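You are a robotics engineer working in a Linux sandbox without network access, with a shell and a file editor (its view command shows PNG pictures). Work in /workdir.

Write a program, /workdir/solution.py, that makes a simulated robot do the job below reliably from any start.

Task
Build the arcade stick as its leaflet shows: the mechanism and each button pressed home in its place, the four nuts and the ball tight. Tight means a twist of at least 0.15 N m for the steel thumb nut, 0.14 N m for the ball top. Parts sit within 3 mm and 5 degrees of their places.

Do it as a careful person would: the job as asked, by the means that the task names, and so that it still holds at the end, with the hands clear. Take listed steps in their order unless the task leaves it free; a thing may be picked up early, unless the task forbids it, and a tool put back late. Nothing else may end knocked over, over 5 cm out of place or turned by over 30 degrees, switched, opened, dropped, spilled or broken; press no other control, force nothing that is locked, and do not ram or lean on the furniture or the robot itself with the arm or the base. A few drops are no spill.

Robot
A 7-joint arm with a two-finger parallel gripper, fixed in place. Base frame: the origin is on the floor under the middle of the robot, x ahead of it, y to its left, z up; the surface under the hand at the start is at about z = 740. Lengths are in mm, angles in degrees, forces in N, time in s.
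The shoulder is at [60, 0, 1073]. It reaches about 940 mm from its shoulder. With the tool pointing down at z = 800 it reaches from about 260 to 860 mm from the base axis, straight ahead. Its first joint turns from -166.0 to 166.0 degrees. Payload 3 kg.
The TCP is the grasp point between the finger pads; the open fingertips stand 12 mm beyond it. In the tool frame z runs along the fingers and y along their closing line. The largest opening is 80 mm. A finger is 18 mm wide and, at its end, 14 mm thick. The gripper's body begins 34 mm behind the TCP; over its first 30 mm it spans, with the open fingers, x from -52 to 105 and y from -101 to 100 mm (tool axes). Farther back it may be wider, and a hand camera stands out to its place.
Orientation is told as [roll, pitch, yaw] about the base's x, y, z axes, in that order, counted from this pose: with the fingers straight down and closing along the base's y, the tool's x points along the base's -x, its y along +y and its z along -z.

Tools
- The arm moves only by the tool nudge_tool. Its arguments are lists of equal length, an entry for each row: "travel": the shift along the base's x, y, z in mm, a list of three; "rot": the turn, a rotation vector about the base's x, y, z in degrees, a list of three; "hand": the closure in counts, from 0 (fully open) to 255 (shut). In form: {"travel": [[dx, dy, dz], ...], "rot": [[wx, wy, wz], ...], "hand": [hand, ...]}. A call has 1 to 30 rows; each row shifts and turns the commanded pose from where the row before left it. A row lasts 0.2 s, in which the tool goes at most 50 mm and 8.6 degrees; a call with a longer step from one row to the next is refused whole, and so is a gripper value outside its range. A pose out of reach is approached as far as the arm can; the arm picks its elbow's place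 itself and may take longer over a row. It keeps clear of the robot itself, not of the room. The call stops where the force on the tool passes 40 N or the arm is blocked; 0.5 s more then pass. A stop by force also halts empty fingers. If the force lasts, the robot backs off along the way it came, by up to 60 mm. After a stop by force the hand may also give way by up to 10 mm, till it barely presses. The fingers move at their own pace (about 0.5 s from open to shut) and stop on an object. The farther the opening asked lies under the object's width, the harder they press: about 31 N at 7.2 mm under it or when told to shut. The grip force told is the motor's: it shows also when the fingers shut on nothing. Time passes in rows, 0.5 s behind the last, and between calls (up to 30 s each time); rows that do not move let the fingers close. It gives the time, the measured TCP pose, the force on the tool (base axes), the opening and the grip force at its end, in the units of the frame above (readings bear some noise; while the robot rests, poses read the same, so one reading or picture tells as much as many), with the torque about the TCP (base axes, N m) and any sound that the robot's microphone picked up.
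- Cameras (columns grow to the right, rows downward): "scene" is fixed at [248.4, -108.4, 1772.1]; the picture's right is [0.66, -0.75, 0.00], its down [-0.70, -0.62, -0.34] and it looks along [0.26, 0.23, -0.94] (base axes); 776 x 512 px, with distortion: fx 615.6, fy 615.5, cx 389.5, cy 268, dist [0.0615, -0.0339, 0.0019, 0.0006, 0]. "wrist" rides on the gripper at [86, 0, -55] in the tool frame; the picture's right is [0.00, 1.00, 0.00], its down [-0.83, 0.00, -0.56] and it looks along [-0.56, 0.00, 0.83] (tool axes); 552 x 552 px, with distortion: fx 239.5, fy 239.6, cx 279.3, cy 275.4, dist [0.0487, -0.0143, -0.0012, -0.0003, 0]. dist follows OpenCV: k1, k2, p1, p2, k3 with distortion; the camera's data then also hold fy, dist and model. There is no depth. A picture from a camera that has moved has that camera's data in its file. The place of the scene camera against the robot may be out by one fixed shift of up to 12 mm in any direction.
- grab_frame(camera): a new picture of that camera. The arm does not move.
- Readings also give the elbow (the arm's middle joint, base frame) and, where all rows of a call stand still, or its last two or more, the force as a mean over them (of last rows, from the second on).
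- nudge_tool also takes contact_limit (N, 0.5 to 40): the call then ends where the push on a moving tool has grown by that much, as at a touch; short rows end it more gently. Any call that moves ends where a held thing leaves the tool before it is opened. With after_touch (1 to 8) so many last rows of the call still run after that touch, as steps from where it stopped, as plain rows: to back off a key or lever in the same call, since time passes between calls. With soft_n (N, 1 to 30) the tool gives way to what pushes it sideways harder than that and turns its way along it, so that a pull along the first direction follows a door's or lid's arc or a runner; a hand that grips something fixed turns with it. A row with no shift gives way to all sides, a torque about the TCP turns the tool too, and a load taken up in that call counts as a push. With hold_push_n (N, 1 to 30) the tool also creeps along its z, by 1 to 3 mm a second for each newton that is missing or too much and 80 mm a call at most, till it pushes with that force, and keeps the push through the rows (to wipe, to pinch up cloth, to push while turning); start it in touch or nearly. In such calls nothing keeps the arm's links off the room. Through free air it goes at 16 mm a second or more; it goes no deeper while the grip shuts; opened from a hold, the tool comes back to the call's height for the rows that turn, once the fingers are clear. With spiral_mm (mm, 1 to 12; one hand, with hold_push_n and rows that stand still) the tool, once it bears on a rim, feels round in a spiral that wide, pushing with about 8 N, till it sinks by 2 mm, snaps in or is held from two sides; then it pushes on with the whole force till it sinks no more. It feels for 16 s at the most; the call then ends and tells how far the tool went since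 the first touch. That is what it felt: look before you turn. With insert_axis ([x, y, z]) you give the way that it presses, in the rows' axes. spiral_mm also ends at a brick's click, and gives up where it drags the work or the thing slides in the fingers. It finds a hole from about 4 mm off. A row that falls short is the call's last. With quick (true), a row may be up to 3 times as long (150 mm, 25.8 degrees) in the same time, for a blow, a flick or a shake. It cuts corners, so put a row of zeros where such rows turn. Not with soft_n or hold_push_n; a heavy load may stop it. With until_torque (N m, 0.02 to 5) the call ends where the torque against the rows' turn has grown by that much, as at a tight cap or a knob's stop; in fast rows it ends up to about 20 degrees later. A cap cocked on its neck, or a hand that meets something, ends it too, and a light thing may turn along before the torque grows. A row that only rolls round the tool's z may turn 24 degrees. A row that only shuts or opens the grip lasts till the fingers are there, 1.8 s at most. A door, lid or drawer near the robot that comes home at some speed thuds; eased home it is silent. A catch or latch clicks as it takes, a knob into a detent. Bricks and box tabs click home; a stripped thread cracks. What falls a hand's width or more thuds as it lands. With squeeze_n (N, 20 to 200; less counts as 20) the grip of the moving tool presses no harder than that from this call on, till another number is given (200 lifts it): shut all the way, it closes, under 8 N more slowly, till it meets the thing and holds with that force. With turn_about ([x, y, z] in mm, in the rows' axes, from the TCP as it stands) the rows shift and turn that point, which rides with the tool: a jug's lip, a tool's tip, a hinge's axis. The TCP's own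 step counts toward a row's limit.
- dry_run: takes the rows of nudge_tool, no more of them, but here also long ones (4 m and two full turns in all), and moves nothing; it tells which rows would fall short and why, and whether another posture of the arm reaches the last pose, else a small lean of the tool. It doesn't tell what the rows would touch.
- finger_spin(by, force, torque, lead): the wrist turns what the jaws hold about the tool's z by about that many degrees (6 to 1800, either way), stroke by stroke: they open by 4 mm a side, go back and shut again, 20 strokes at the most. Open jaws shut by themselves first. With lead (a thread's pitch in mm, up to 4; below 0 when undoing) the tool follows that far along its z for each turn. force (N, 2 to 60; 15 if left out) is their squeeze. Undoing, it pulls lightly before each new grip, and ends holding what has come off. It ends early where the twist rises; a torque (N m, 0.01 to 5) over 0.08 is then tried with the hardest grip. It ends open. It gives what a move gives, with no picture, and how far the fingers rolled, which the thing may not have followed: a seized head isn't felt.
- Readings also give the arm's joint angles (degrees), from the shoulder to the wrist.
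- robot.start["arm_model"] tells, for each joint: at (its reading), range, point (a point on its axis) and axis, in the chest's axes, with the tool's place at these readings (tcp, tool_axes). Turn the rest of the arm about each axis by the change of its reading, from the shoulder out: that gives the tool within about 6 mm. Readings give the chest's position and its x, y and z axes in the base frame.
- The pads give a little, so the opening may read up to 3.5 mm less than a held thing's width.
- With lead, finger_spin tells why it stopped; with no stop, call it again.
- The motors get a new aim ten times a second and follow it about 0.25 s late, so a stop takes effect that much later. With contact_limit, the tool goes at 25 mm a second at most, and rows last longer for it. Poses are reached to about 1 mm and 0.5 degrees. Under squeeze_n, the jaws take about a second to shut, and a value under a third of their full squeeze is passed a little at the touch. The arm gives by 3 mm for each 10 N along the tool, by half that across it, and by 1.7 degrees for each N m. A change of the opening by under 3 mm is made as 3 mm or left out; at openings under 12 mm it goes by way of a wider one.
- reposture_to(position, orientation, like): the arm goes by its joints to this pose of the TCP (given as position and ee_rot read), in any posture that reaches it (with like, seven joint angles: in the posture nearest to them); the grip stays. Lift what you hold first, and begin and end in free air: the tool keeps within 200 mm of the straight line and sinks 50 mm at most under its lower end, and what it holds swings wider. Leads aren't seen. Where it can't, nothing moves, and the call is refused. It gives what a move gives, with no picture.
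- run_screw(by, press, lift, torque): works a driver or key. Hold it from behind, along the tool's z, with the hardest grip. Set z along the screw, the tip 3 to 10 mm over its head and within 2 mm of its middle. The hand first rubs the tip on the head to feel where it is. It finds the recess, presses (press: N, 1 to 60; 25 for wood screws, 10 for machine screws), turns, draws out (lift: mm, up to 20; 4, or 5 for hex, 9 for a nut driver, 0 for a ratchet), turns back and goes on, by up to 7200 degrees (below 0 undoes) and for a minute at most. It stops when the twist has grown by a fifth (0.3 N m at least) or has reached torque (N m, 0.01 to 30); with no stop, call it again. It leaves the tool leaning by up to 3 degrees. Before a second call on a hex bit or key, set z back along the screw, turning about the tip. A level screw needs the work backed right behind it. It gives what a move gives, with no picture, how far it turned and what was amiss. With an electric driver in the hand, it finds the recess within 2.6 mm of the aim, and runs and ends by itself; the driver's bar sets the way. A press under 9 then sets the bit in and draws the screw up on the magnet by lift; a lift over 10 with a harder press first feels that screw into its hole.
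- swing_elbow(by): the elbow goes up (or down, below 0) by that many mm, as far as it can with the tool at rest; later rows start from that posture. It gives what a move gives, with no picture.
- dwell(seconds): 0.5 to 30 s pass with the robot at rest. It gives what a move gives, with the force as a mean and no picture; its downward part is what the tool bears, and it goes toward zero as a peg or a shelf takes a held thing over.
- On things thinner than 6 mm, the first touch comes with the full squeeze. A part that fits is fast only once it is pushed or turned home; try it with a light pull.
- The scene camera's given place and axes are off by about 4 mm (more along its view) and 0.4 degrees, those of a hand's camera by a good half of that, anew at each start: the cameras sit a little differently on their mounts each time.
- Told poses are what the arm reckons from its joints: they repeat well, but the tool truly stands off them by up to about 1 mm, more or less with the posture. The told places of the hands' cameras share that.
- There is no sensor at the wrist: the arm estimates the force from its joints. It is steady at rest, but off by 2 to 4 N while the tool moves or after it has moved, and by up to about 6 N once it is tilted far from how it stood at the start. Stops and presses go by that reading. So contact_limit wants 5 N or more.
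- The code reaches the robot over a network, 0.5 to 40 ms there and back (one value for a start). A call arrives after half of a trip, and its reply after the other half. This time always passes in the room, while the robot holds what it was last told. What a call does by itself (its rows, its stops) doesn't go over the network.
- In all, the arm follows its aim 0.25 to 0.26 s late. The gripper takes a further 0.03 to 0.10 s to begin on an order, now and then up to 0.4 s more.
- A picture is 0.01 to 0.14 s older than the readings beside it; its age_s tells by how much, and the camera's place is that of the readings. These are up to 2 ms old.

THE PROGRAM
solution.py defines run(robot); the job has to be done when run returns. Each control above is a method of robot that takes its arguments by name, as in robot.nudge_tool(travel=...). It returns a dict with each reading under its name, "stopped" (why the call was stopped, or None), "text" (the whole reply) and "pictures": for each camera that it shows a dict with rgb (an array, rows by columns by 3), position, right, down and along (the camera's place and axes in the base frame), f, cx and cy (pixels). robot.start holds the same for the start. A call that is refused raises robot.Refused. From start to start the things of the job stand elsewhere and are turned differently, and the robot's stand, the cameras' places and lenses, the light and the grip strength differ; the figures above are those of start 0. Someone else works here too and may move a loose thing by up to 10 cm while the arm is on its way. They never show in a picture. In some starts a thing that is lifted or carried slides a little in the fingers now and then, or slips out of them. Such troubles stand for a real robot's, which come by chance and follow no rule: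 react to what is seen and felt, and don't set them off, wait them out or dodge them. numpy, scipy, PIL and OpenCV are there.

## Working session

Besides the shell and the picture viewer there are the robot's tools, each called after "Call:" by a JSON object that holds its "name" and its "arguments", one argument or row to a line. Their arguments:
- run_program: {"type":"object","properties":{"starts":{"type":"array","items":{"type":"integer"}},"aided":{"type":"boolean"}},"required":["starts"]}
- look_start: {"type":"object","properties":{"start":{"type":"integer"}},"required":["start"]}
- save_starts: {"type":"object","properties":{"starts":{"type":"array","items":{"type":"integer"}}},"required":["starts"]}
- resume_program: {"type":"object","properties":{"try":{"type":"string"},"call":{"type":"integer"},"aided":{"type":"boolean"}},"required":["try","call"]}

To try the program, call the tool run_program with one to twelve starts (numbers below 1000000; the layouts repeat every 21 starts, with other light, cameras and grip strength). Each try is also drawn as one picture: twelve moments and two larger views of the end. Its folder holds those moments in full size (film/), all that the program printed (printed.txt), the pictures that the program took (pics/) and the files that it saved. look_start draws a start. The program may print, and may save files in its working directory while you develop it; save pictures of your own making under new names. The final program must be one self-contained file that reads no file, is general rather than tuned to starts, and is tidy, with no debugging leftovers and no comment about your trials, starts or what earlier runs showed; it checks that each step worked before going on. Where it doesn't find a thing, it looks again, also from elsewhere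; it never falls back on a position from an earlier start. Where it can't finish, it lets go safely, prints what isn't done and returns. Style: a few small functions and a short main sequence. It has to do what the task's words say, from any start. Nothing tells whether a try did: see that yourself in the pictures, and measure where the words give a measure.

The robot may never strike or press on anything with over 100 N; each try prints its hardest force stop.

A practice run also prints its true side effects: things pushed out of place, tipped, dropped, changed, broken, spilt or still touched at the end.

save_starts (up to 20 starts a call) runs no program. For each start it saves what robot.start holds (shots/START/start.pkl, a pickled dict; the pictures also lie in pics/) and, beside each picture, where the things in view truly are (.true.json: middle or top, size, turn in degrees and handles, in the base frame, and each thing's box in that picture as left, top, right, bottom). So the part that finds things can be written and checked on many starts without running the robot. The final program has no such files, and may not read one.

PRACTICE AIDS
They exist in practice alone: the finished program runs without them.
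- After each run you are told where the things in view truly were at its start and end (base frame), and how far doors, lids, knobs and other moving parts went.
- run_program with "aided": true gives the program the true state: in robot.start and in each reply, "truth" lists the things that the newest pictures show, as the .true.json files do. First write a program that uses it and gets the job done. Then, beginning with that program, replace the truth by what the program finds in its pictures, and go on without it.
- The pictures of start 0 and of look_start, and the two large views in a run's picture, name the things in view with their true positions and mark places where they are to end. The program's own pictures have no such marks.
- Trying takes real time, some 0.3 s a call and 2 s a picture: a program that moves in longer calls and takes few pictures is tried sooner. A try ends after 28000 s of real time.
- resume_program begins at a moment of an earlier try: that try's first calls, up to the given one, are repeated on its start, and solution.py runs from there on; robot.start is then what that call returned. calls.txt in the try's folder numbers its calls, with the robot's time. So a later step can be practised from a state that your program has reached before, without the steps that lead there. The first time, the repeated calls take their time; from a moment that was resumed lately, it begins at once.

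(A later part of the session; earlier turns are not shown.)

```bash
cd /workdir; cat > /tmp/tab.py <<'E'
import json,pickle,sys
for i in list(range(24)):
    s=pickle.load(open(f'shots/{i}/start.pkl','rb'))
    th={}
    for c in ('scene','wrist'):
        for t in json.load(open(f'shots/{i}/pics/000_{c}.true.json'))['things']:
            th[(t['name'],tuple(t['centre']))]=t
    print('--',i,'tcp',s['position'],s['ee_rot'],'sh',s['chest position'],s['arm_model']['point'][0])
    out=[]
    for t in th.values():
        n=t['name'].split()[-1][:5]
        out.append(f"{n}({t['centre'][0]:.0f},{t['centre'][1]:.0f},{t['centre'][2]:.0f} y{t['yaw']:.0f}"+(f" T{t['tilt']}" if t['tilt'] else '')+(f" s{t['size'][0]:.0f}" if n=='butto' and t['size'][0]!=33 else '')+')')
    print(' '.join(out))
E
python3 /tmp/tab.py
```

```text
-- 0 tcp [348.9, 438.1, 1073.6] [0.0, 0.0, 0.0] sh [-0.0, 0.0, 1073.0] [60.0, 0.0, 0.0]
board(445,505,769 y-90) panel(617,468,777 y-90) sleev(378,1,760 y4) washe(470,-100,764 y-90) mecha(452,335,775 y-67 T94) top(471,-247,767 y-75) nut(461,246,756 y-177) nut(463,186,756 y15) nut(467,115,756 y-125) nut(450,62,756 y-146) butto(517,-187,768 y-49) butto(693,-57,768 y8) butto(643,-218,770 y-90) butto(577,-90,770 y-90) butto(643,-90,770 y-90) butto(394,-201,768 y-140)
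-- 1 tcp [177.7, 484.3, 1065.0] [0.0, 0.0, -0.1] sh [0.2, 0.2, 1073.0] [60.0, 0.0, 0.0]
board(-7,707,769 y-45) panel(141,803,777 y-45) sleev(427,361,771 y-174) washe(438,297,764 y-45) mecha(76,601,775 y44 T94) top(385,275,767 y-48) nut(197,536,756 y90) nut(206,486,756 y-45) nut(266,471,756 y24) nut(286,407,756 y-45) butto(552,334,770 y-45) butto(631,458,768 y-102) butto(644,336,770 y-45) butto(507,380,770 y-45) butto(554,426,770 y-45) butto(257,360,768 y53)
-- 2 tcp [401.3, 84.8, 1093.0] [0.0, 0.1, 0.0] sh [0.0, 0.2, 1073.0] [60.0, 0.0, 0.0]
board(495,555,769 y-90) panel(667,518,777 y-90) sleev(463,285,771 y90) washe(520,-50,764 y-90) mecha(477,350,775 y-60 T94) top(755,-187,767 y24) nut(506,282,756 y177) nut(490,248,756 y-90) nut(490,192,756 y-90) nut(522,121,756 y-83) butto(627,-104,770 y-90) butto(764,8,768 y135) butto(693,-168,770 y-90) butto(591,-32,768 y66) butto(693,-40,770 y-90) butto(442,184,768 y-103)
-- 3 tcp [-77.7, 386.6, 1023.9] [0.1, -0.1, 0.1] sh [0.0, 0.0, 1073.1] [60.0, 0.0, 0.0]
board(28,742,769 y-45) panel(176,838,777 y-45) sleev(371,361,771 y111) washe(474,332,764 y-45) mecha(129,663,775 y109 T94) top(801,339,756 y0 T180) nut(209,582,756 y-70) nut(257,540,756 y-99) nut(345,468,756 y24) nut(321,443,756 y-45) butto(588,370,770 y-45) butto(549,552,768 y111) butto(571,303,768 y-142) butto(542,415,770 y-45) butto(589,462,770 y-45) butto(430,280,768 y-120)
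-- 4 tcp [116.1, 495.0, 1044.7] [0.0, 0.0, 0.0] sh [-0.1, 0.0, 1073.1] [60.0, 0.0, 0.0]
board(134,707,769 y-45) panel(282,803,777 y-45) sleev(651,156,771 y19) washe(580,297,764 y-45) mecha(166,592,775 y-136 T94) top(677,245,767 y26) nut(325,556,756 y-165) nut(348,486,756 y-45) nut(380,461,756 y51) nut(436,423,756 y-123) butto(694,334,770 y-45) butto(781,442,768 y-148) butto(786,336,770 y-45) butto(648,380,770 y-45) butto(695,426,770 y-45) butto(779,165,757 y-146 T180)
-- 5 tcp [446.0, 32.7, 1008.4] [0.0, 0.0, 0.0] sh [-0.1, 0.0, 1072.9] [60.0, 0.0, 0.0]
board(64,636,769 y-45) panel(211,732,777 y-45) sleev(720,177,760 y62) washe(509,226,764 y-45) mecha(159,527,775 y-142 T94) top(600,83,767 y-82) nut(238,455,756 y-45) nut(277,416,756 y-45) nut(317,376,756 y-45) nut(356,337,756 y-45) butto(580,233,766 y119 T84) butto(443,629,768 y143) butto(715,265,770 y-45) butto(578,309,770 y-45) butto(624,356,770 y-45) butto(451,313,768 y-169)
-- 6 tcp [340.6, 426.5, 1021.0] [0.0, 0.0, 0.0] sh [0.1, -0.1, 1073.0] [60.0, 0.0, 0.0]
board(99,672,769 y-45) panel(247,767,777 y-45) sleev(485,226,771 y158) washe(544,262,764 y-45) mecha(222,537,775 y-49 T94) top(799,391,757 y-12 T8) nut(273,491,756 y-45) nut(313,451,756 y-45) nut(352,412,756 y-45) nut(392,372,756 y-45) butto(658,299,770 y-45) butto(489,646,768 y-38) butto(750,301,770 y-45) butto(613,344,770 y-45) butto(660,391,770 y-45) butto(555,169,768 y116)
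-- 7 tcp [466.9, 41.5, 1067.2] [0.0, 0.0, 0.0] sh [0.0, -0.1, 1073.0] [60.0, 0.0, 0.0]
board(64,636,769 y-45) panel(211,732,777 y-45) sleev(475,204,771 y58) washe(509,226,764 y-45) mecha(165,501,775 y120 T94) top(725,207,767 y-50) nut(244,483,756 y-131) nut(277,416,756 y-45) nut(317,376,756 y-45) nut(371,366,756 y43) butto(589,220,768 y19) butto(586,449,768 y-43) butto(715,265,770 y-45) butto(578,309,770 y-45) butto(624,356,770 y-45) butto(589,98,768 y109)
-- 8 tcp [362.1, 427.4, 1061.7] [0.0, -0.1, -0.1] sh [0.0, 0.0, 1073.1] [60.0, 0.0, 0.0]
board(-7,707,769 y-45) panel(141,803,777 y-45) sleev(350,316,771 y-70) washe(438,297,764 y-45) mecha(50,581,775 y172 T94) top(460,195,767 y21) nut(167,526,756 y-45) nut(206,486,756 y-45) nut(246,447,756 y-45) nut(322,416,756 y-171) butto(523,288,768 y-89) butto(668,425,768 y119) butto(644,336,770 y-45) butto(486,342,768 y-170) butto(554,426,770 y-45) butto(401,248,768 y-107)
-- 9 tcp [54.0, 392.1, 1095.4] [0.1, 0.0, 0.0] sh [0.2, 0.0, 1073.2] [60.0, 0.0, 0.0]
board(28,672,769 y-45) panel(176,767,777 y-45) sleev(594,180,771 y63) washe(474,262,764 y-45) mecha(132,612,775 y40 T94) top(484,190,767 y126) nut(202,532,756 y35) nut(274,443,756 y-52) nut(349,363,756 y-49) nut(332,404,756 y84) butto(588,299,770 y-45) butto(395,679,768 y40) butto(680,301,770 y-45) butto(537,273,768 y-66) butto(589,391,770 y-45) butto(477,351,768 y169)
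-- 10 tcp [481.7, 59.5, 1017.9] [0.0, 0.0, 0.0] sh [-0.1, -0.0, 1072.9] [60.0, 0.0, 0.0]
board(545,455,769 y-90) panel(717,418,777 y-90) sleev(602,-229,771 y-117) washe(570,-150,764 y-90) mecha(504,346,775 y106 T94) top(516,-302,767 y147) nut(540,204,756 y-90) nut(538,134,756 y-177) nut(572,96,756 y124) nut(549,44,756 y178) butto(677,-204,770 y-90) butto(808,-109,768 y49) butto(743,-268,770 y-90) butto(677,-140,770 y-90) butto(743,-140,770 y-90) butto(624,-80,768 y105)
-- 11 tcp [48.3, 402.5, 1098.0] [0.0, 0.0, 0.0] sh [-0.1, 0.1, 1073.1] [60.0, 0.0, 0.0]
board(64,707,769 y-45) panel(211,803,777 y-45) sleev(770,363,771 y60) washe(509,297,764 y-45) mecha(150,625,775 y150 T94) top(431,274,767 y-96) nut(238,526,756 y-45) nut(292,470,756 y-4) nut(327,447,756 y145) nut(358,427,756 y33) butto(623,334,770 y-45) butto(765,496,757 y-121 T180) butto(715,336,770 y-45) butto(578,380,770 y-45) butto(557,324,768 y-53) butto(447,372,768 y69)
-- 12 tcp [394.4, 114.4, 1108.7] [0.0, -0.1, 0.0] sh [0.0, -0.1, 1073.0] [60.0, 0.0, 0.0]
board(64,636,769 y-45) panel(211,732,777 y-45) sleev(206,419,771 y168) washe(509,226,764 y-45) mecha(156,475,775 y-60 T94) top(528,96,767 y9) nut(238,455,756 y-45) nut(308,426,756 y35) nut(317,376,756 y-45) nut(398,334,756 y93) butto(623,264,770 y-45) butto(639,405,768 y141) butto(715,265,770 y-45) butto(578,309,770 y-45) butto(548,261,768 y-27) butto(783,304,768 y-100)
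-- 13 tcp [502.0, -130.7, 1103.9] [0.0, -0.1, 0.0] sh [-0.1, 0.1, 1073.2] [60.0, 0.0, 0.0]
board(445,505,769 y-90) panel(617,468,777 y-90) sleev(398,230,771 y138) washe(470,-100,764 y-90) mecha(401,345,775 y-112 T94) top(415,-206,767 y106) nut(440,254,756 y-90) nut(440,217,756 y124) nut(463,160,756 y4) nut(440,86,756 y-90) butto(525,-189,768 y177) butto(715,21,768 y-43) butto(643,-218,770 y-90) butto(577,-90,770 y-90) butto(643,-90,770 y-90) butto(394,-126,768 y-22)
-- 14 tcp [224.1, 385.6, 1009.8] [0.0, 0.0, -0.2] sh [-0.1, 0.0, 1073.0] [60.0, 0.0, 0.0]
board(64,707,769 y-45) panel(211,803,777 y-45) sleev(695,226,760 y-141) washe(509,297,764 y-45) mecha(183,570,775 y-111 T94) top(527,183,767 y-20) nut(238,526,756 y-45) nut(301,508,756 y74) nut(333,473,756 y46) nut(377,415,756 y46) butto(623,334,770 y-45) butto(594,552,768 y-89) butto(588,289,768 y-122) butto(578,380,770 y-45) butto(624,426,770 y-45) butto(375,332,768 y-1)
-- 15 tcp [444.8, 331.6, 1068.7] [0.0, 0.0, 0.0] sh [-0.0, -0.0, 1073.0] [60.0, 0.0, 0.0]
board(445,555,769 y-90) panel(617,518,777 y-90) sleev(561,54,771 y-29) washe(470,-50,764 y-90) mecha(447,406,775 y-88 T94) top(503,-216,767 y-16) nut(475,322,756 y-161) nut(440,248,756 y-90) nut(440,192,756 y-90) nut(440,136,756 y-90) butto(577,-104,770 y-90) butto(715,224,768 y-39) butto(643,-168,770 y-90) butto(577,-40,770 y-90) butto(643,-40,770 y-90) butto(476,-138,768 y41)
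-- 16 tcp [406.9, 217.4, 1004.7] [0.0, 0.0, 0.0] sh [0.1, -0.1, 1073.0] [60.0, 0.0, 0.0]
board(28,601,769 y-45) panel(176,696,777 y-45) sleev(754,201,746 y45 T90) washe(474,191,764 y-45) mecha(121,434,764 y34 T94) top(413,269,767 y-72) nut(203,433,756 y95) nut(242,380,756 y-45) nut(281,341,756 y-45) nut(321,301,756 y-45) butto(588,228,770 y-45) butto(633,378,768 y-100) butto(680,230,770 y-45) butto(542,274,770 y-45) butto(589,320,770 y-45) butto(460,103,768 y-168)
-- 17 tcp [454.7, 32.7, 1082.6] [0.0, 0.1, 0.0] sh [-0.0, -0.1, 1073.0] [60.0, 0.0, 0.0]
board(99,672,769 y-45) panel(247,767,777 y-45) sleev(453,235,771 y-40) washe(544,262,764 y-45) mecha(207,533,775 y-59 T94) top(431,273,767 y-59) nut(273,491,756 y-45) nut(368,448,756 y-42) nut(379,390,756 y143) nut(432,374,756 y-180) butto(605,282,768 y-51) butto(485,672,768 y-62) butto(750,301,770 y-45) butto(645,239,768 y145) butto(660,391,770 y-45) butto(761,145,757 y-150 T180)
-- 18 tcp [415.1, 190.7, 1002.1] [0.0, 0.0, 0.0] sh [-0.0, 0.2, 1073.1] [60.0, 0.0, 0.0]
board(28,742,769 y-45) panel(176,838,777 y-45) sleev(308,392,771 y79) washe(474,332,764 y-45) mecha(136,651,775 y34 T94) top(540,194,767 y31) nut(202,561,756 y-45) nut(242,522,756 y-45) nut(281,482,756 y-45) nut(348,444,756 y-47) butto(551,313,768 y4) butto(561,578,768 y-142) butto(680,371,770 y-45) butto(542,415,770 y-45) butto(589,462,770 y-45) butto(437,413,768 y178)
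-- 19 tcp [359.7, 428.7, 1016.8] [0.0, 0.0, 0.0] sh [0.2, -0.0, 1072.9] [60.0, 0.0, 0.0]
board(445,505,769 y-90) panel(617,468,777 y-90) sleev(699,-211,771 y-103) washe(470,-100,764 y-90) mecha(446,341,775 y-172 T94) top(561,-324,757 y82 T77) nut(440,254,756 y-90) nut(440,198,756 y-90) nut(440,142,756 y-90) nut(440,86,756 y-90) butto(577,-154,770 y-90) butto(713,82,768 y111) butto(643,-218,770 y-90) butto(577,-90,770 y-90) butto(526,-86,768 y-6) butto(419,16,768 y157)
-- 20 tcp [448.1, 287.9, 1038.3] [0.0, 0.1, -0.1] sh [0.0, -0.0, 1072.9] [60.0, 0.0, 0.0]
board(28,742,769 y-45) panel(176,838,777 y-45) sleev(735,408,771 y65) washe(474,332,764 y-45) mecha(220,472,764 y49 T94) top(404,344,767 y23) nut(202,561,756 y-45) nut(242,522,756 y-45) nut(216,598,756 y124) nut(321,443,756 y-45) butto(602,286,768 y122) butto(678,450,768 y177) butto(680,371,770 y-45) butto(502,384,766 y-55 T82) butto(589,462,770 y-45) butto(547,243,768 y87)
-- 21 tcp [328.1, -202.2, 1092.4] [0.0, 0.0, 0.0] sh [-0.2, 0.1, 1073.1] [60.0, 0.0, 0.0]
board(445,505,769 y-90) panel(617,468,777 y-90) sleev(378,1,760 y4) washe(470,-100,764 y-90) mecha(452,335,775 y-67 T94) top(471,-247,767 y-75) nut(461,246,756 y-177) nut(463,186,756 y15) nut(467,115,756 y-125) nut(450,62,756 y-146) butto(517,-187,768 y-49) butto(693,-57,768 y8) butto(643,-218,770 y-90) butto(577,-90,770 y-90) butto(643,-90,770 y-90) butto(394,-201,768 y-140)
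-- 22 tcp [82.7, 458.0, 1008.1] [0.0, 0.0, -0.1] sh [0.1, 0.2, 1072.9] [60.0, 0.0, 0.0]
board(-7,707,769 y-45) panel(141,803,777 y-45) sleev(427,361,771 y-174) washe(438,297,764 y-45) mecha(76,601,775 y45 T94) top(385,275,767 y-48) nut(197,536,756 y90) nut(206,486,756 y-45) nut(266,471,756 y24) nut(286,407,756 y-45) butto(552,334,770 y-45) butto(631,458,768 y-102) butto(644,336,770 y-45) butto(507,380,770 y-45) butto(554,426,770 y-45) butto(257,360,768 y53)
-- 23 tcp [404.1, -104.5, 1031.2] [0.0, 0.0, 0.0] sh [0.1, 0.2, 1072.9] [60.0, 0.0, 0.0]
board(495,555,769 y-90) panel(667,518,777 y-90) sleev(463,285,771 y90) washe(520,-50,764 y-90) mecha(477,350,775 y-60 T94) top(755,-187,767 y24) nut(506,282,756 y177) nut(490,248,756 y-90) nut(490,192,756 y-90) nut(522,121,756 y-83) butto(627,-104,770 y-90) butto(764,8,768 y135) butto(693,-168,770 y-90) butto(591,-32,768 y66) butto(693,-40,770 y-90) butto(442,184,768 y-103)
```

```bash
mkdir -p /workdir/dev && cd /workdir && cat > dev/base.py <<'E'
import numpy as np, cv2, pickle, time
from scipy.spatial.transform import Rotation as Rot
R0 = np.diag([-1.0, 1.0, -1.0])
def rot(v): return Rot.from_rotvec(np.radians(np.asarray(v, float))).as_matrix()
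def rotvec(R): return np.degrees(Rot.from_matrix(R).as_rotvec())
def tool_axes(rpy): return Rot.from_euler('xyz', rpy, degrees=True).as_matrix() @ R0
class Arm:
    def __init__(s, robot):
        s.r = robot; s.hand = 0; s.note(robot.start); s.shots = []
    def note(s, rep):
        s.rep = rep; s.p = np.array(rep['position'], float); s.R = tool_axes(rep['ee_rot']); return rep
    def go(s, p=None, R=None, hand=None, step=45, astep=8, **kw):
        p = s.p if p is None else np.asarray(p, float); R = s.R if R is None else R
        if hand is not None: s.hand = hand
        d = p - s.p; w = rotvec(R @ s.R.T)
        n = max(1, int(np.ceil(max(np.linalg.norm(d) / step, np.linalg.norm(w) / astep))))
        left = n
        while left:
            k = min(left, 30); left -= k
            rep = s.note(s.r.nudge_tool(travel=[(d / n).tolist()] * k, rot=[(w / n).tolist()] * k, hand=[s.hand] * k, **kw))
            if rep['stopped']: print('STOP', rep['stopped']); break
        return rep
    def shot(s, cam='wrist', tag=''):
        rep = s.r.grab_frame(camera=cam); pic = dict(rep['pictures'][cam]); pic['tag'] = tag
        pic['p'] = s.p.copy(); pic['R'] = s.R.copy(); pic['truth'] = rep.get('truth'); s.shots.append(pic); return pic
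    def dump(s): pickle.dump(s.shots, open('shots.pkl', 'wb'))
def down(yaw, pitch=0): return rot([0, 0, yaw]) @ rot([0, pitch, 0]) @ R0
E
cat dev/base.py > solution.py; cat >> solution.py <<'E'
def run(robot):
    a = Arm(robot)
    print(robot.start.keys()); print(robot.start['truth'])
    def view(x, y, z, h, yaw=0, pitch=34, tag=''):
        R = down(yaw, pitch)
        axis = R @ np.array([-0.5628, 0, 0.8266])
        c = np.array([x, y, z]) - axis * h
        t=time.time()
        rep = a.go(c - R @ np.array([86, 0, -55.]), R)
        print(tag, time.time()-t, rep['text'], list(rep.keys()), list(rep['pictures'].keys()))
        t=time.time()
        a.shot(tag=tag); print('shot', time.time()-t)
    view(617, 468, 777, 250, tag='panel')
    view(445, 505, 770, 130, tag='board')
    view(452, 335, 775, 170, tag='mech')
    view(610, 170, 760, 230, tag='case')
    view(460, 150, 756, 140, tag='nuts')
    view(600, -130, 770, 190, tag='foam')
    view(450, -130, 770, 190, tag='washer')
    view(800, 170, 850, 230, pitch=-10, tag='leaflet')
    a.dump()
E
```

```text
(no output)
```

Call:
{"name": "run_program", "arguments": {
  "starts": [0],
  "aided": true
}}

```text
start 0: the program ran to its end; ended at 15 s after 16 calls; force stops 1, the hardest at 40 N; side effects: none; picture: runs/003_start0/film.png
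truly, at the start (base frame, mm): encoder board middle [445.0, 505.0, 769.0], turned -90.0 degrees; control panel middle [617.0, 468.0, 777.0], turned -90.0 degrees; shaft sleeve middle [378.0, 1.0, 760.0], turned 4.0 degrees; dust washer middle [470.0, -100.0, 764.0], turned -90.0 degrees; joystick mechanism middle [452.0, 335.0, 775.0], turned -67.0 degrees; ball top middle [471.0, -247.0, 767.0], turned -75.0 degrees; steel thumb nut middle [461.0, 246.0, 756.0], turned -177.0 degrees; steel thumb nut middle [463.0, 186.0, 756.0], turned 15.0 degrees; steel thumb nut middle [467.0, 115.0, 756.0], turned -125.0 degrees; steel thumb nut middle [450.0, 62.0, 756.0], turned -146.0 degrees; arcade button middle [517.0, -187.0, 768.0], turned -49.0 degrees; arcade button middle [693.0, -57.0, 768.0], turned 8.0 degrees; arcade button middle [643.0, -218.0, 770.0], turned -90.0 degrees; arcade button middle [577.0, -90.0, 770.0], turned -90.0 degrees; arcade button middle [643.0, -90.0, 770.0], turned -90.0 degrees; arcade button middle [394.0, -201.0, 768.0], turned -140.0 degrees
truly, at the end (base frame, mm): encoder board middle [445.0, 505.0, 769.0], turned -90.0 degrees; control panel middle [617.0, 468.0, 777.0], turned -90.0 degrees; shaft sleeve middle [378.0, 1.0, 760.0], turned 4.0 degrees; dust washer middle [470.0, -100.0, 764.0], turned -90.0 degrees; ball top middle [471.0, -247.0, 767.0], turned -74.0 degrees; steel thumb nut middle [463.0, 186.0, 756.0], turned 15.0 degrees; steel thumb nut middle [467.0, 115.0, 756.0], turned -125.0 degrees; steel thumb nut middle [450.0, 62.0, 756.0], turned -146.0 degrees; arcade button middle [517.0, -187.0, 768.0], turned -49.0 degrees; arcade button middle [693.0, -57.0, 768.0], turned 8.0 degrees; arcade button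 middle [643.0, -218.0, 770.0], turned -90.0 degrees; arcade button middle [577.0, -90.0, 770.0], turned -90.0 degrees; arcade button middle [643.0, -90.0, 770.0], turned -90.0 degrees; arcade button middle [394.0, -201.0, 768.0], turned -140.0 degrees; start button middle [643.0, -154.0, 770.0], turned -90.0 degrees; start button middle [577.0, -218.0, 770.0], turned -90.0 degrees
 measured one ['stopped', 'text', 't', 'position', 'ee_rot', 'contact_force', 'moment', 'width', 'finger_force', 'joint angles', 'elbow', "joints allow a turn about the tool's z of", 'chest position', 'chest axes', 'stops so far', 'stopped in row 4', 'truth', 'pictures'] []
shot 0.6183466911315918
foam 0.75205397605896 t: 11.0
position: [639.7, -130.6, 865.7]
ee_rot: [-0.1, 34.0, 0.2]
contact_force: [-0.3, 1.4, 0.9]
moment: [-0.09, -0.07, 0.01]
width: 80.0
finger_force: 0.0
joint angles: [3.8, 44.8, -18.9, 83.3, 5.4, 87.1, -15.9]
elbow: [338.9, -8.0, 1241.8]
joints allow a turn about the tool's z of: [160.0, -210.0]
chest position: [0.1, 0.0, 1073.0]
chest axes: [[1.0, 0.0, -0.0001], [0.0, 1.0, 0.0], [0.0001, 0.0, 1.0]]
stops so far: 1, the hardest at 40 N ['stopped', 'text', 't', 'position', 'ee_rot', 'contact_force', 'moment', 'width', 'finger_force', 'joint angles', 'elbow', "joints allow a turn about the tool's z of", 'chest position', 'chest axes', 'stops so far', 'truth', 'pictures'] []
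shot 0.8916323184967041
washer 0.4225423336029053 t: 12.4
position: [489.1, -130.3, 866.6]
ee_rot: [0.2, 34.2, -0.2]
contact_force: [0.2, -0.2, 0.3]
moment: [0.09, 0.02, 0.06]
width: 80.0
finger_force: 0.0
joint angles: [9.4, 22.3, -24.0, 121.9, 0.5, 70.9, -15.7]
elbow: [253.0, -2.1, 1337.0]
joints allow a turn about the tool's z of: [170.0, -200.0]
chest position: [-0.0, 0.0, 1073.0]
chest axes: [[1.0, 0.0, 0.0], [0.0, 1.0, 0.0], [0.0, 0.0, 1.0]]
stops so far: 1, the hardest at 40 N ['stopped', 'text', 't', 'position', 'ee_rot', 'contact_force', 'moment', 'width', 'finger_force', 'joint angles', 'elbow', "joints allow a turn about the tool's z of", 'chest position', 'chest axes', 'stops so far', 'truth', 'pictures'] []
shot 0.6159541606903076
leaflet 0.7197384834289551 t: 14.9
position: [734.4, 171.2, 975.9]
ee_rot: [-0.4, -10.1, 0.3]
contact_force: [0.0, 0.5, 0.3]
moment: [-0.05, -0.08, -0.1]
width: 80.0
finger_force: 0.1
joint angles: [26.0, 26.7, -12.8, 99.3, 3.9, 44.9, 12.3]
elbow: [260.1, 77.0, 1318.9]
joints allow a turn about the tool's z of: [130.0, -250.0]
chest position: [-0.0, 0.1, 1073.0]
chest axes: [[1.0, 0.0001, 0.0], [-0.0001, 1.0, 0.0], [0.0, 0.0, 1.0]]
stops so far: 1, the hardest at 40 N ['stopped', 'text', 't', 'position', 'ee_rot', 'contact_force', 'moment', 'width', 'finger_force', 'joint angles', 'elbow', "joints allow a turn about the tool's z of", 'chest position', 'chest axes', 'stops so far', 'truth', 'pictures'] []
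shot 0.6330657005310059
```

```bash
cd /workdir/runs/003_start0; ls . pics film; cat calls.txt | cut -c1-200; grep -n -i -B1 -A14 "STOP " printed.txt | cut -c1-400 | head -40
```

```text
.:
calls.txt
film
film.png
pics
printed.txt
shots.pkl
solution.py

film:
00_0s.png
01_0s.png
02_6s.png
03_6s.png
04_6s.png
05_6s.png
06_11s.png
07_11s.png
08_11s.png
09_11s.png
10_15s.png
11_15s.png

pics:
000_scene.json
000_scene.png
000_wrist.json
000_wrist.png
002_wrist.json
002_wrist.png
004_wrist.json
004_wrist.png
007_wrist.json
007_wrist.png
009_wrist.json
009_wrist.png
011_wrist.json
011_wrist.png
014_wrist.json
014_wrist.png
016_wrist.json
016_wrist.png
018_wrist.json
018_wrist.png
1 2.5 s nudge_tool
2 2.5 s grab_frame
3 4.3 s nudge_tool
4 4.3 s grab_frame
5 5.8 s nudge_tool
6 5.8 s grab_frame
7 7.5 s nudge_tool
8 7.5 s grab_frame
9 9.0 s nudge_tool
10 9.0 s grab_frame
11 11.0 s nudge_tool
12 11.0 s grab_frame
13 12.4 s nudge_tool
14 12.4 s grab_frame
15 14.9 s nudge_tool
16 14.9 s grab_frame
55-shot 0.660517692565918
56:STOP stopped in row 4: the force on the tool passed its limit at 40 N (the readings are from after the stop); the commanded pose is now the measured one
57-nuts 0.794363260269165 t: 9.0
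58-position: [517.0, 152.6, 812.7]
59-ee_rot: [0.0, 33.9, 0.1]
60-contact_force: [2.1, 1.2, 3.6]
61-moment: [0.03, -0.03, 0.01]
62-width: 80.0
63-finger_force: 0.0
64-joint angles: [25.5, 31.4, -10.5, 114.3, 14.7, 68.9, 5.3]
65-elbow: [276.9, 87.1, 1300.9]
66-joints allow a turn about the tool's z of: [140.0, -260.0]
67-chest position: [-0.0, 0.0, 1073.0]
68-chest axes: [[1.0, 0.0, 0.0], [0.0, 1.0, 0.0], [0.0, 0.0, 1.0]]
69-stops so far: 1, the hardest at 40 N
70-stopped in row 4: the force on the tool passed its limit at 40 N (the readings are from after the stop); the commanded pose is now the measured one ['stopped', 'text', 't', 'position', 'ee_rot', 'contact_force', 'moment', 'width', 'finger_force', 'joint angles', 'elbow', "joints allow a turn about the tool's z of", 'chest position', 'chest axes', 'stops so far', 'stopped in row 4', 'truth', 'pi
```

View /workdir/runs/003_start0/film.png

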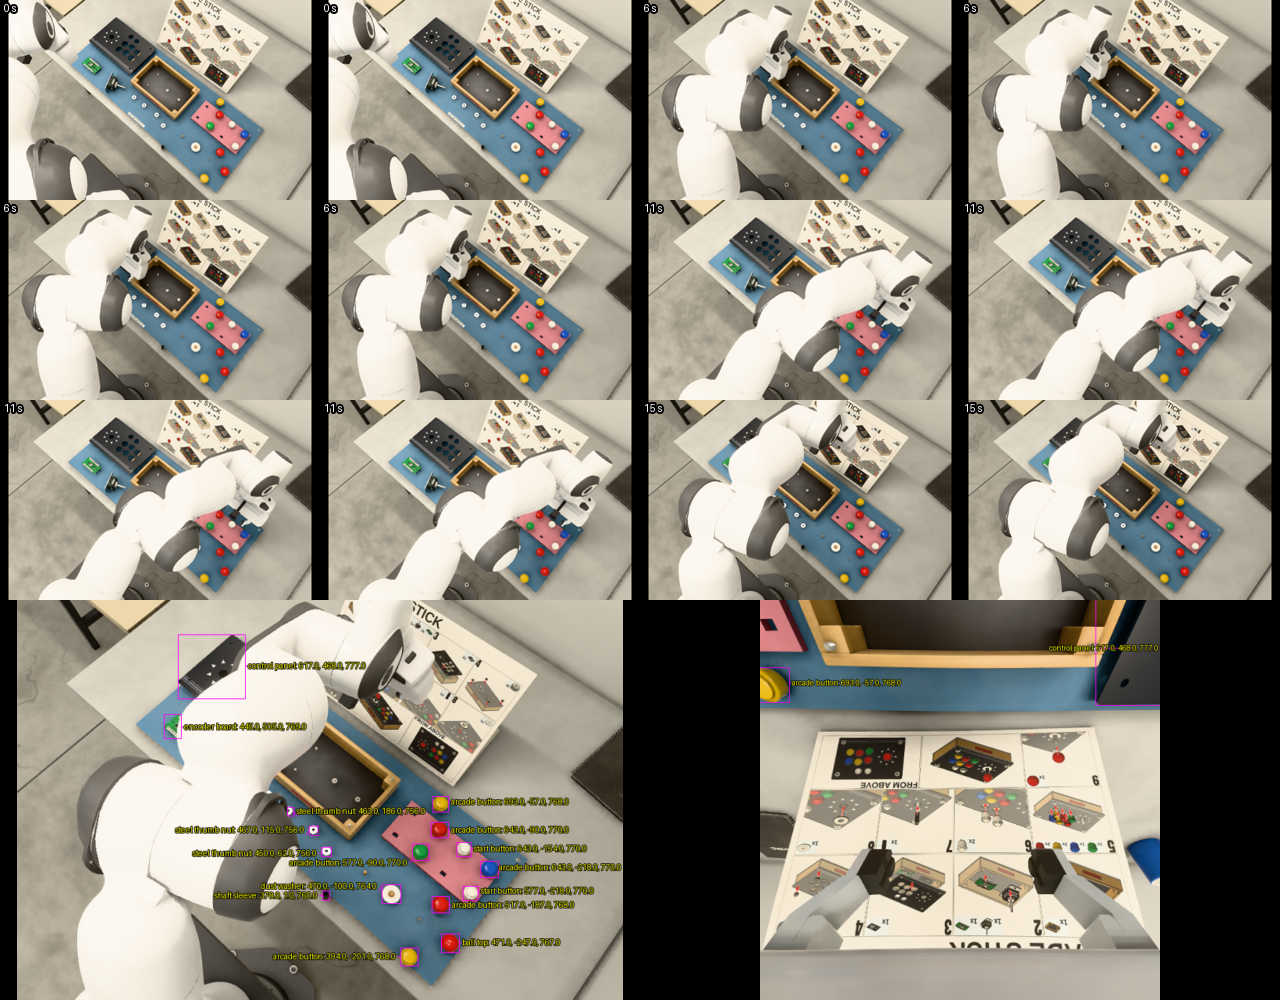

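```bash
cd /workdir; cat > dev/mont.py <<'E'
import sys, pickle, numpy as np, cv2
def mont(ims, cols, out, size=None, labels=None):
    if size: ims=[cv2.resize(i,(size,int(size*i.shape[0]/i.shape[1])),interpolation=cv2.INTER_CUBIC if size>i.shape[1] else cv2.INTER_AREA) for i in ims]
    h=max(i.shape[0] for i in ims); w=max(i.shape[1] for i in ims); rows=-(-len(ims)//cols)
    W=np.zeros((rows*h,cols*w,3),np.uint8)
    for k,i in enumerate(ims):
        i=np.ascontiguousarray(i).copy()
        if labels: cv2.putText(i,str(labels[k]),(3,14),0,0.5,(255,0,255),1,cv2.LINE_AA)
        W[(k//cols)*h:(k//cols)*h+i.shape[0],(k%cols)*w:(k%cols)*w+i.shape[1]]=i
    cv2.imwrite(out,W[...,::-1])
if __name__=='__main__':
    S=pickle.load(open(sys.argv[1]+'/shots.pkl','rb')); idx=[int(i) for i in sys.argv[2].split(',')]
    mont([S[i]['rgb'] for i in idx], int(sys.argv[3]), '/tmp/v.png', int(sys.argv[4]) if len(sys.argv)>4 else None, [f"{i} {S[i].get('tag','')}" for i in idx])
E
python3 dev/mont.py runs/003_start0 0,1,2,3,5,6 3 600; python3 -c "
import pickle,cv2
S=pickle.load(open('runs/003_start0/shots.pkl','rb'))
im=S[7]['rgb'][::-1,::-1][60:390,20:552]
cv2.imwrite('/tmp/leaf.png',cv2.resize(im,None,fx=2.6,fy=2.6,interpolation=cv2.INTER_CUBIC)[...,::-1])
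for s in S:
  for t in s['truth'] if isinstance(s['truth'],list) else s['truth']['things']:
    if 'start' in t['name']: print(t)
"
```

```text
(no output)
```

View /tmp/v.png

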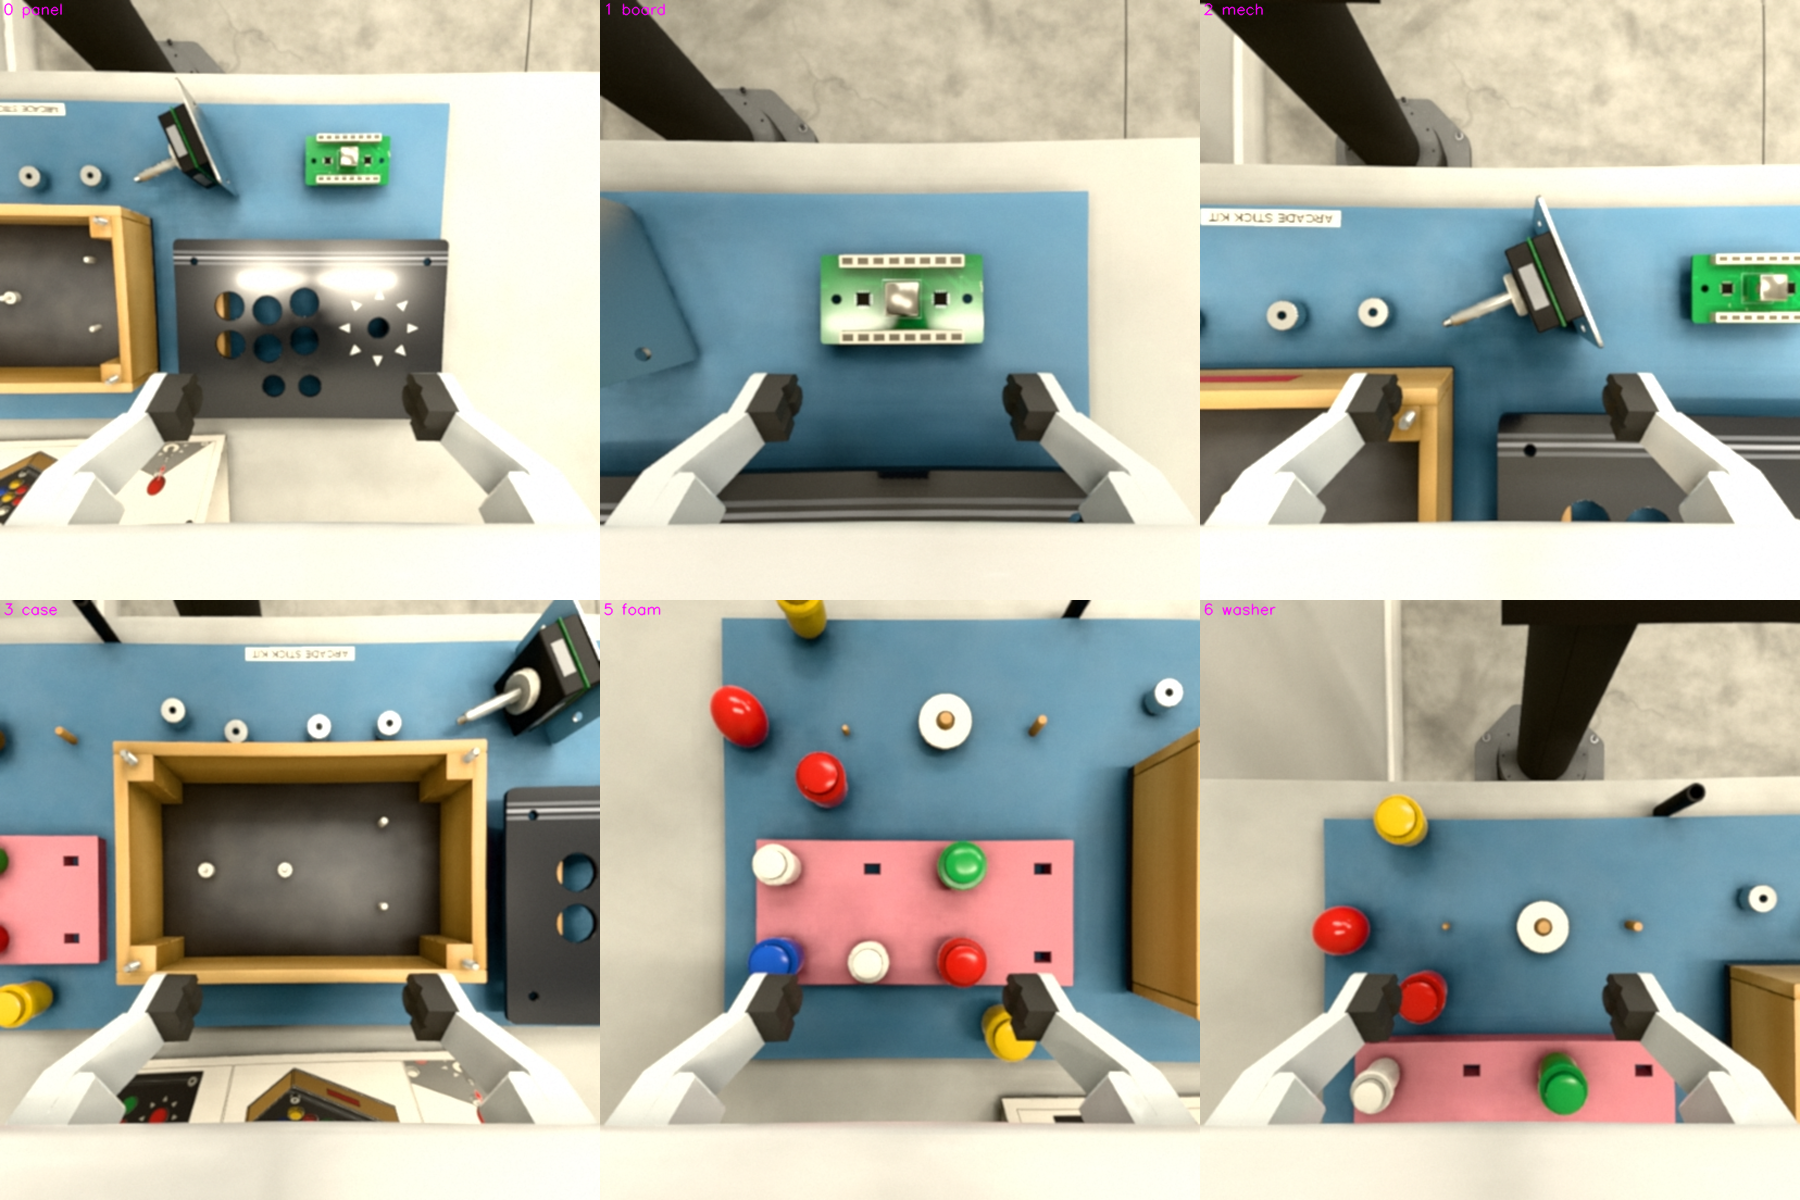

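View /tmp/leaf.png

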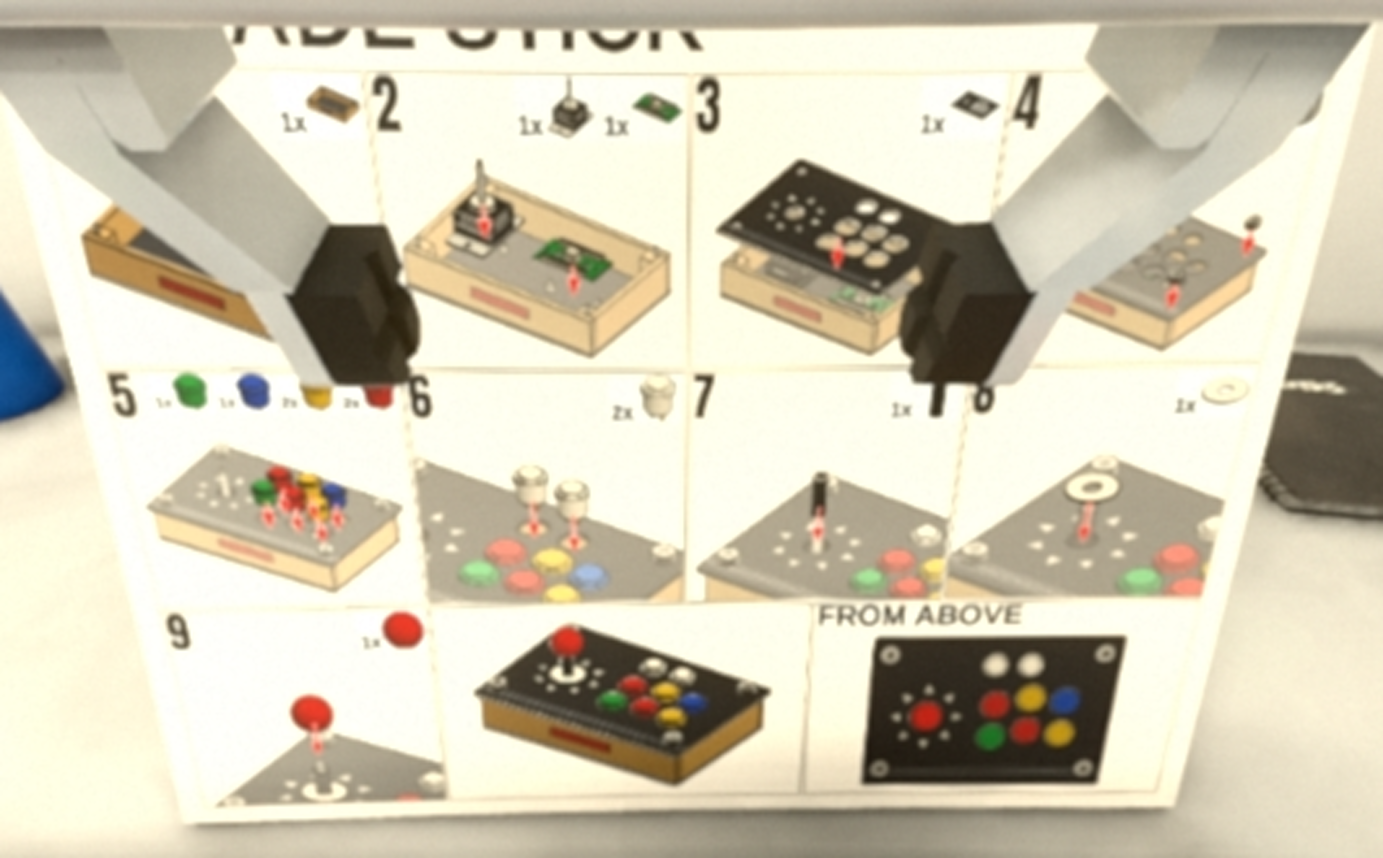

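```bash
cd /workdir
cat dev/base.py > solution.py; cat >> solution.py <<'E'
def run(robot):
    a = Arm(robot)
    def view(x, y, z, yaw=0, pitch=0, tag='', safe=900):
        R = down(yaw, pitch)
        if a.p[2] < safe: a.go([a.p[0], a.p[1], safe])
        mid = down((yaw + view.yaw) / 2, 0); view.yaw = yaw
        a.go([(a.p[0]+x)/2, (a.p[1]+y)/2, max(z, safe)], mid)
        a.go([x, y, max(z, safe)], R)
        if z < safe: a.go([x, y, z], R)
        a.go([x, y, z], R)
        print(tag, [x, y, z, yaw, pitch], a.rep['position'], a.rep['ee_rot'], a.rep['joint angles'], a.rep['contact_force'])
        a.shot(tag=tag)
    view.yaw = 0
    def around(c, z, yaws, back, tag, pitch=0):
        for yaw in yaws:
            view(c[0] + back*np.cos(np.radians(yaw)), c[1] + back*np.sin(np.radians(yaw)), z, yaw, pitch, tag=f'{tag}{yaw}')
    around((617, 468), 880, [-70, 0, 90, 180], 30, 'panel')
    around((445, 505), 810, [180, 90, 0], 20, 'board')
    around((452, 335), 835, [-67, 23, 113, 203], 10, 'mech')
    around((610, 170), 900, [180, 90, 0, -90], 30, 'case')
    around((610, 240), 840, [-90, 0, 90], 10, 'pins')
    around((610, 120), 840, [90, 0, -90], 10, 'posts')
    around((450, 62), 785, [-90, 0], 10, 'nut')
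    around((378, 1), 800, [0], 0, 'sleeve')
    around((470, -100), 800, [0, 90], 0, 'washer')
    around((471, -247), 800, [90, 0], 0, 'ball')
    around((394, -201), 800, [0], 0, 'yellow')
    around((577, -218), 805, [0], 0, 'white')
    around((610, -130), 880, [0, 90], 30, 'foam')
    a.dump()
E
```

```text
(no output)
```

Call:
{"name": "run_program", "arguments": {
  "starts": [0]
}}

```text
start 0: the program ran to its end; ended at 175 s after 185 calls; force stops 2, the hardest at 70 N; side effects: none; picture: runs/004_start0/film.png
truly, at the start (base frame, mm): encoder board middle [445.0, 505.0, 769.0], turned -90.0 degrees; control panel middle [617.0, 468.0, 777.0], turned -90.0 degrees; shaft sleeve middle [378.0, 1.0, 760.0], turned 4.0 degrees; dust washer middle [470.0, -100.0, 764.0], turned -90.0 degrees; joystick mechanism middle [452.0, 335.0, 775.0], turned -67.0 degrees; ball top middle [471.0, -247.0, 767.0], turned -75.0 degrees; steel thumb nut middle [461.0, 246.0, 756.0], turned -177.0 degrees; steel thumb nut middle [463.0, 186.0, 756.0], turned 15.0 degrees; steel thumb nut middle [467.0, 115.0, 756.0], turned -125.0 degrees; steel thumb nut middle [450.0, 62.0, 756.0], turned -146.0 degrees; arcade button middle [517.0, -187.0, 768.0], turned -49.0 degrees; arcade button middle [693.0, -57.0, 768.0], turned 8.0 degrees; arcade button middle [643.0, -218.0, 770.0], turned -90.0 degrees; arcade button middle [577.0, -90.0, 770.0], turned -90.0 degrees; arcade button middle [643.0, -90.0, 770.0], turned -90.0 degrees; arcade button middle [394.0, -201.0, 768.0], turned -140.0 degrees
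truly, at the end (base frame, mm): encoder board middle [445.0, 505.0, 769.0], turned -90.0 degrees; control panel middle [617.0, 468.0, 777.0], turned -90.0 degrees; shaft sleeve middle [378.0, 1.0, 760.0], turned 4.0 degrees; dust washer middle [470.0, -100.0, 764.0], turned -90.0 degrees; joystick mechanism middle [452.0, 335.0, 775.0], turned -67.0 degrees; ball top middle [471.0, -247.0, 767.0], turned -74.0 degrees; steel thumb nut middle [461.0, 246.0, 756.0], turned -177.0 degrees; steel thumb nut middle [463.0, 186.0, 756.0], turned 15.0 degrees; steel thumb nut middle [430.0, 13.0, 756.0], turned -150.0 degrees; arcade button middle [517.0, -187.0, 768.0], turned -49.0 degrees; arcade button middle [693.0, -57.0, 768.0], turned 8.0 degrees; arcade button middle [643.0, -218.0, 770.0], turned -90.0 degrees; arcade button middle [577.0, -90.0, 770.0], turned -90.0 degrees; arcade button middle [643.0, -90.0, 770.0], turned -90.0 degrees; arcade button middle [394.0, -201.0, 768.0], turned -140.0 degrees; start button middle [643.0, -154.0, 770.0], turned -90.0 degrees
, 129.7, 839.8] [0.0, 0.0, 89.9] [15.6, 23.8, -2.3, 124.2, 1.8, 32.0, -77.8] [0.2, -0.5, -0.2]
posts0 [np.float64(620.0), np.float64(120.0), 840, 0, 0] [619.6, 120.2, 839.3] [0.1, 0.0, 0.1] [26.6, 25.7, -14.2, 122.2, 11.3, 33.3, 4.2] [1.0, 0.6, -0.3]
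posts-90 [np.float64(610.0), np.float64(110.0), 840, -90, 0] [610.0, 110.2, 839.3] [0.0, -0.2, -89.9] [39.0, 26.4, -26.7, 124.3, 20.8, 33.6, 87.0] [0.7, -1.2, -0.3]
STOP stopped in row 3: the force on the tool passed its limit at 70 N (the readings are from after the stop); the commanded pose is now the measured one
STOP stopped in row 1: the force on the tool passed its limit at 41 N (the readings are from after the stop); the commanded pose is now the measured one
nut-90 [np.float64(450.0), np.float64(52.0), 785, -90, 0] [454.5, 51.8, 813.5] [2.5, 0.0, -90.1] [40.3, 11.1, -27.5, 156.6, 22.3, 12.0, 81.6] [-2.1, 0.2, 3.1]
nut0 [np.float64(460.0), np.float64(62.0), 785, 0, 0] [460.3, 62.3, 784.7] [0.2, 0.0, -0.1] [45.6, 19.5, -28.6, 151.2, 39.6, 14.8, -20.2] [0.3, -1.1, -0.5]
sleeve0 [np.float64(378.0), np.float64(1.0), 800, 0, 0] [377.7, 0.9, 799.7] [0.1, 0.0, 0.2] [47.7, 7.6, -37.5, 167.4, 36.2, 8.0, -25.7] [0.9, -0.7, 0.3]
washer0 [np.float64(470.0), np.float64(-100.0), 800, 0, 0] [469.9, -100.6, 800.2] [0.0, 0.0, -0.2] [109.7, -24.1, -132.5, 147.5, -49.4, 23.3, 21.8] [0.1, -1.2, -0.5]
washer90 [np.float64(470.0), np.float64(-100.0), 800, 90, 0] [470.0, -100.0, 799.8] [-0.2, -0.1, 90.3] [96.1, -34.0, -120.6, 145.6, -64.1, 32.1, -59.5] [0.7, -0.7, 1.0]
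ball90 [np.float64(471.0), np.float64(-247.0), 800, 90, 0] [471.9, -246.8, 799.3] [-0.2, 0.0, 89.9] [84.3, -41.3, -122.0, 135.1, -63.3, 38.6, -78.1] [0.6, -0.3, 0.1]
ball0 [np.float64(471.0), np.float64(-247.0), 800, 0, 0] [470.9, -246.8, 800.8] [0.0, 0.1, 0.1] [97.3, -30.5, -134.4, 137.1, -48.0, 29.4, 2.6] [1.2, 0.3, -0.1]
yellow0 [np.float64(394.0), np.float64(-201.0), 800, 0, 0] [393.7, -200.8, 799.8] [-0.4, 0.1, 0.1] [93.5, -19.0, -134.5, 153.5, -47.9, 18.6, 3.6] [0.6, -0.8, -0.6]
white0 [np.float64(577.0), np.float64(-218.0), 805, 0, 0] [577.4, -217.7, 805.4] [0.3, -0.4, 0.1] [18.8, 36.9, -40.0, 121.7, 42.1, 35.8, -51.4] [0.2, -0.8, -1.0]
foam0 [np.float64(640.0), np.float64(-130.0), 880, 0, 0] [640.3, -130.1, 880.0] [0.0, 0.0, 0.1] [32.0, 32.8, -46.6, 115.9, 33.6, 45.4, -34.7] [-0.1, -1.7, 0.3]
foam90 [np.float64(610.0), np.float64(-100.0), 880, 90, 0] [610.6, -99.1, 880.0] [-0.2, 0.0, 89.9] [23.9, 22.0, -34.0, 124.9, 20.0, 38.1, -113.8] [0.6, -1.1, 0.2]
```

```bash
cd /workdir; python3 dev/mont.py runs/004_start0 1,4,7,8,9,10,14,15,16,18,19,21 4 480; cp /tmp/v.png /tmp/v1.png;  python3 dev/mont.py runs/004_start0 22,23,24,25,27,28,29,30 4 480
```

```text
(no output)
```

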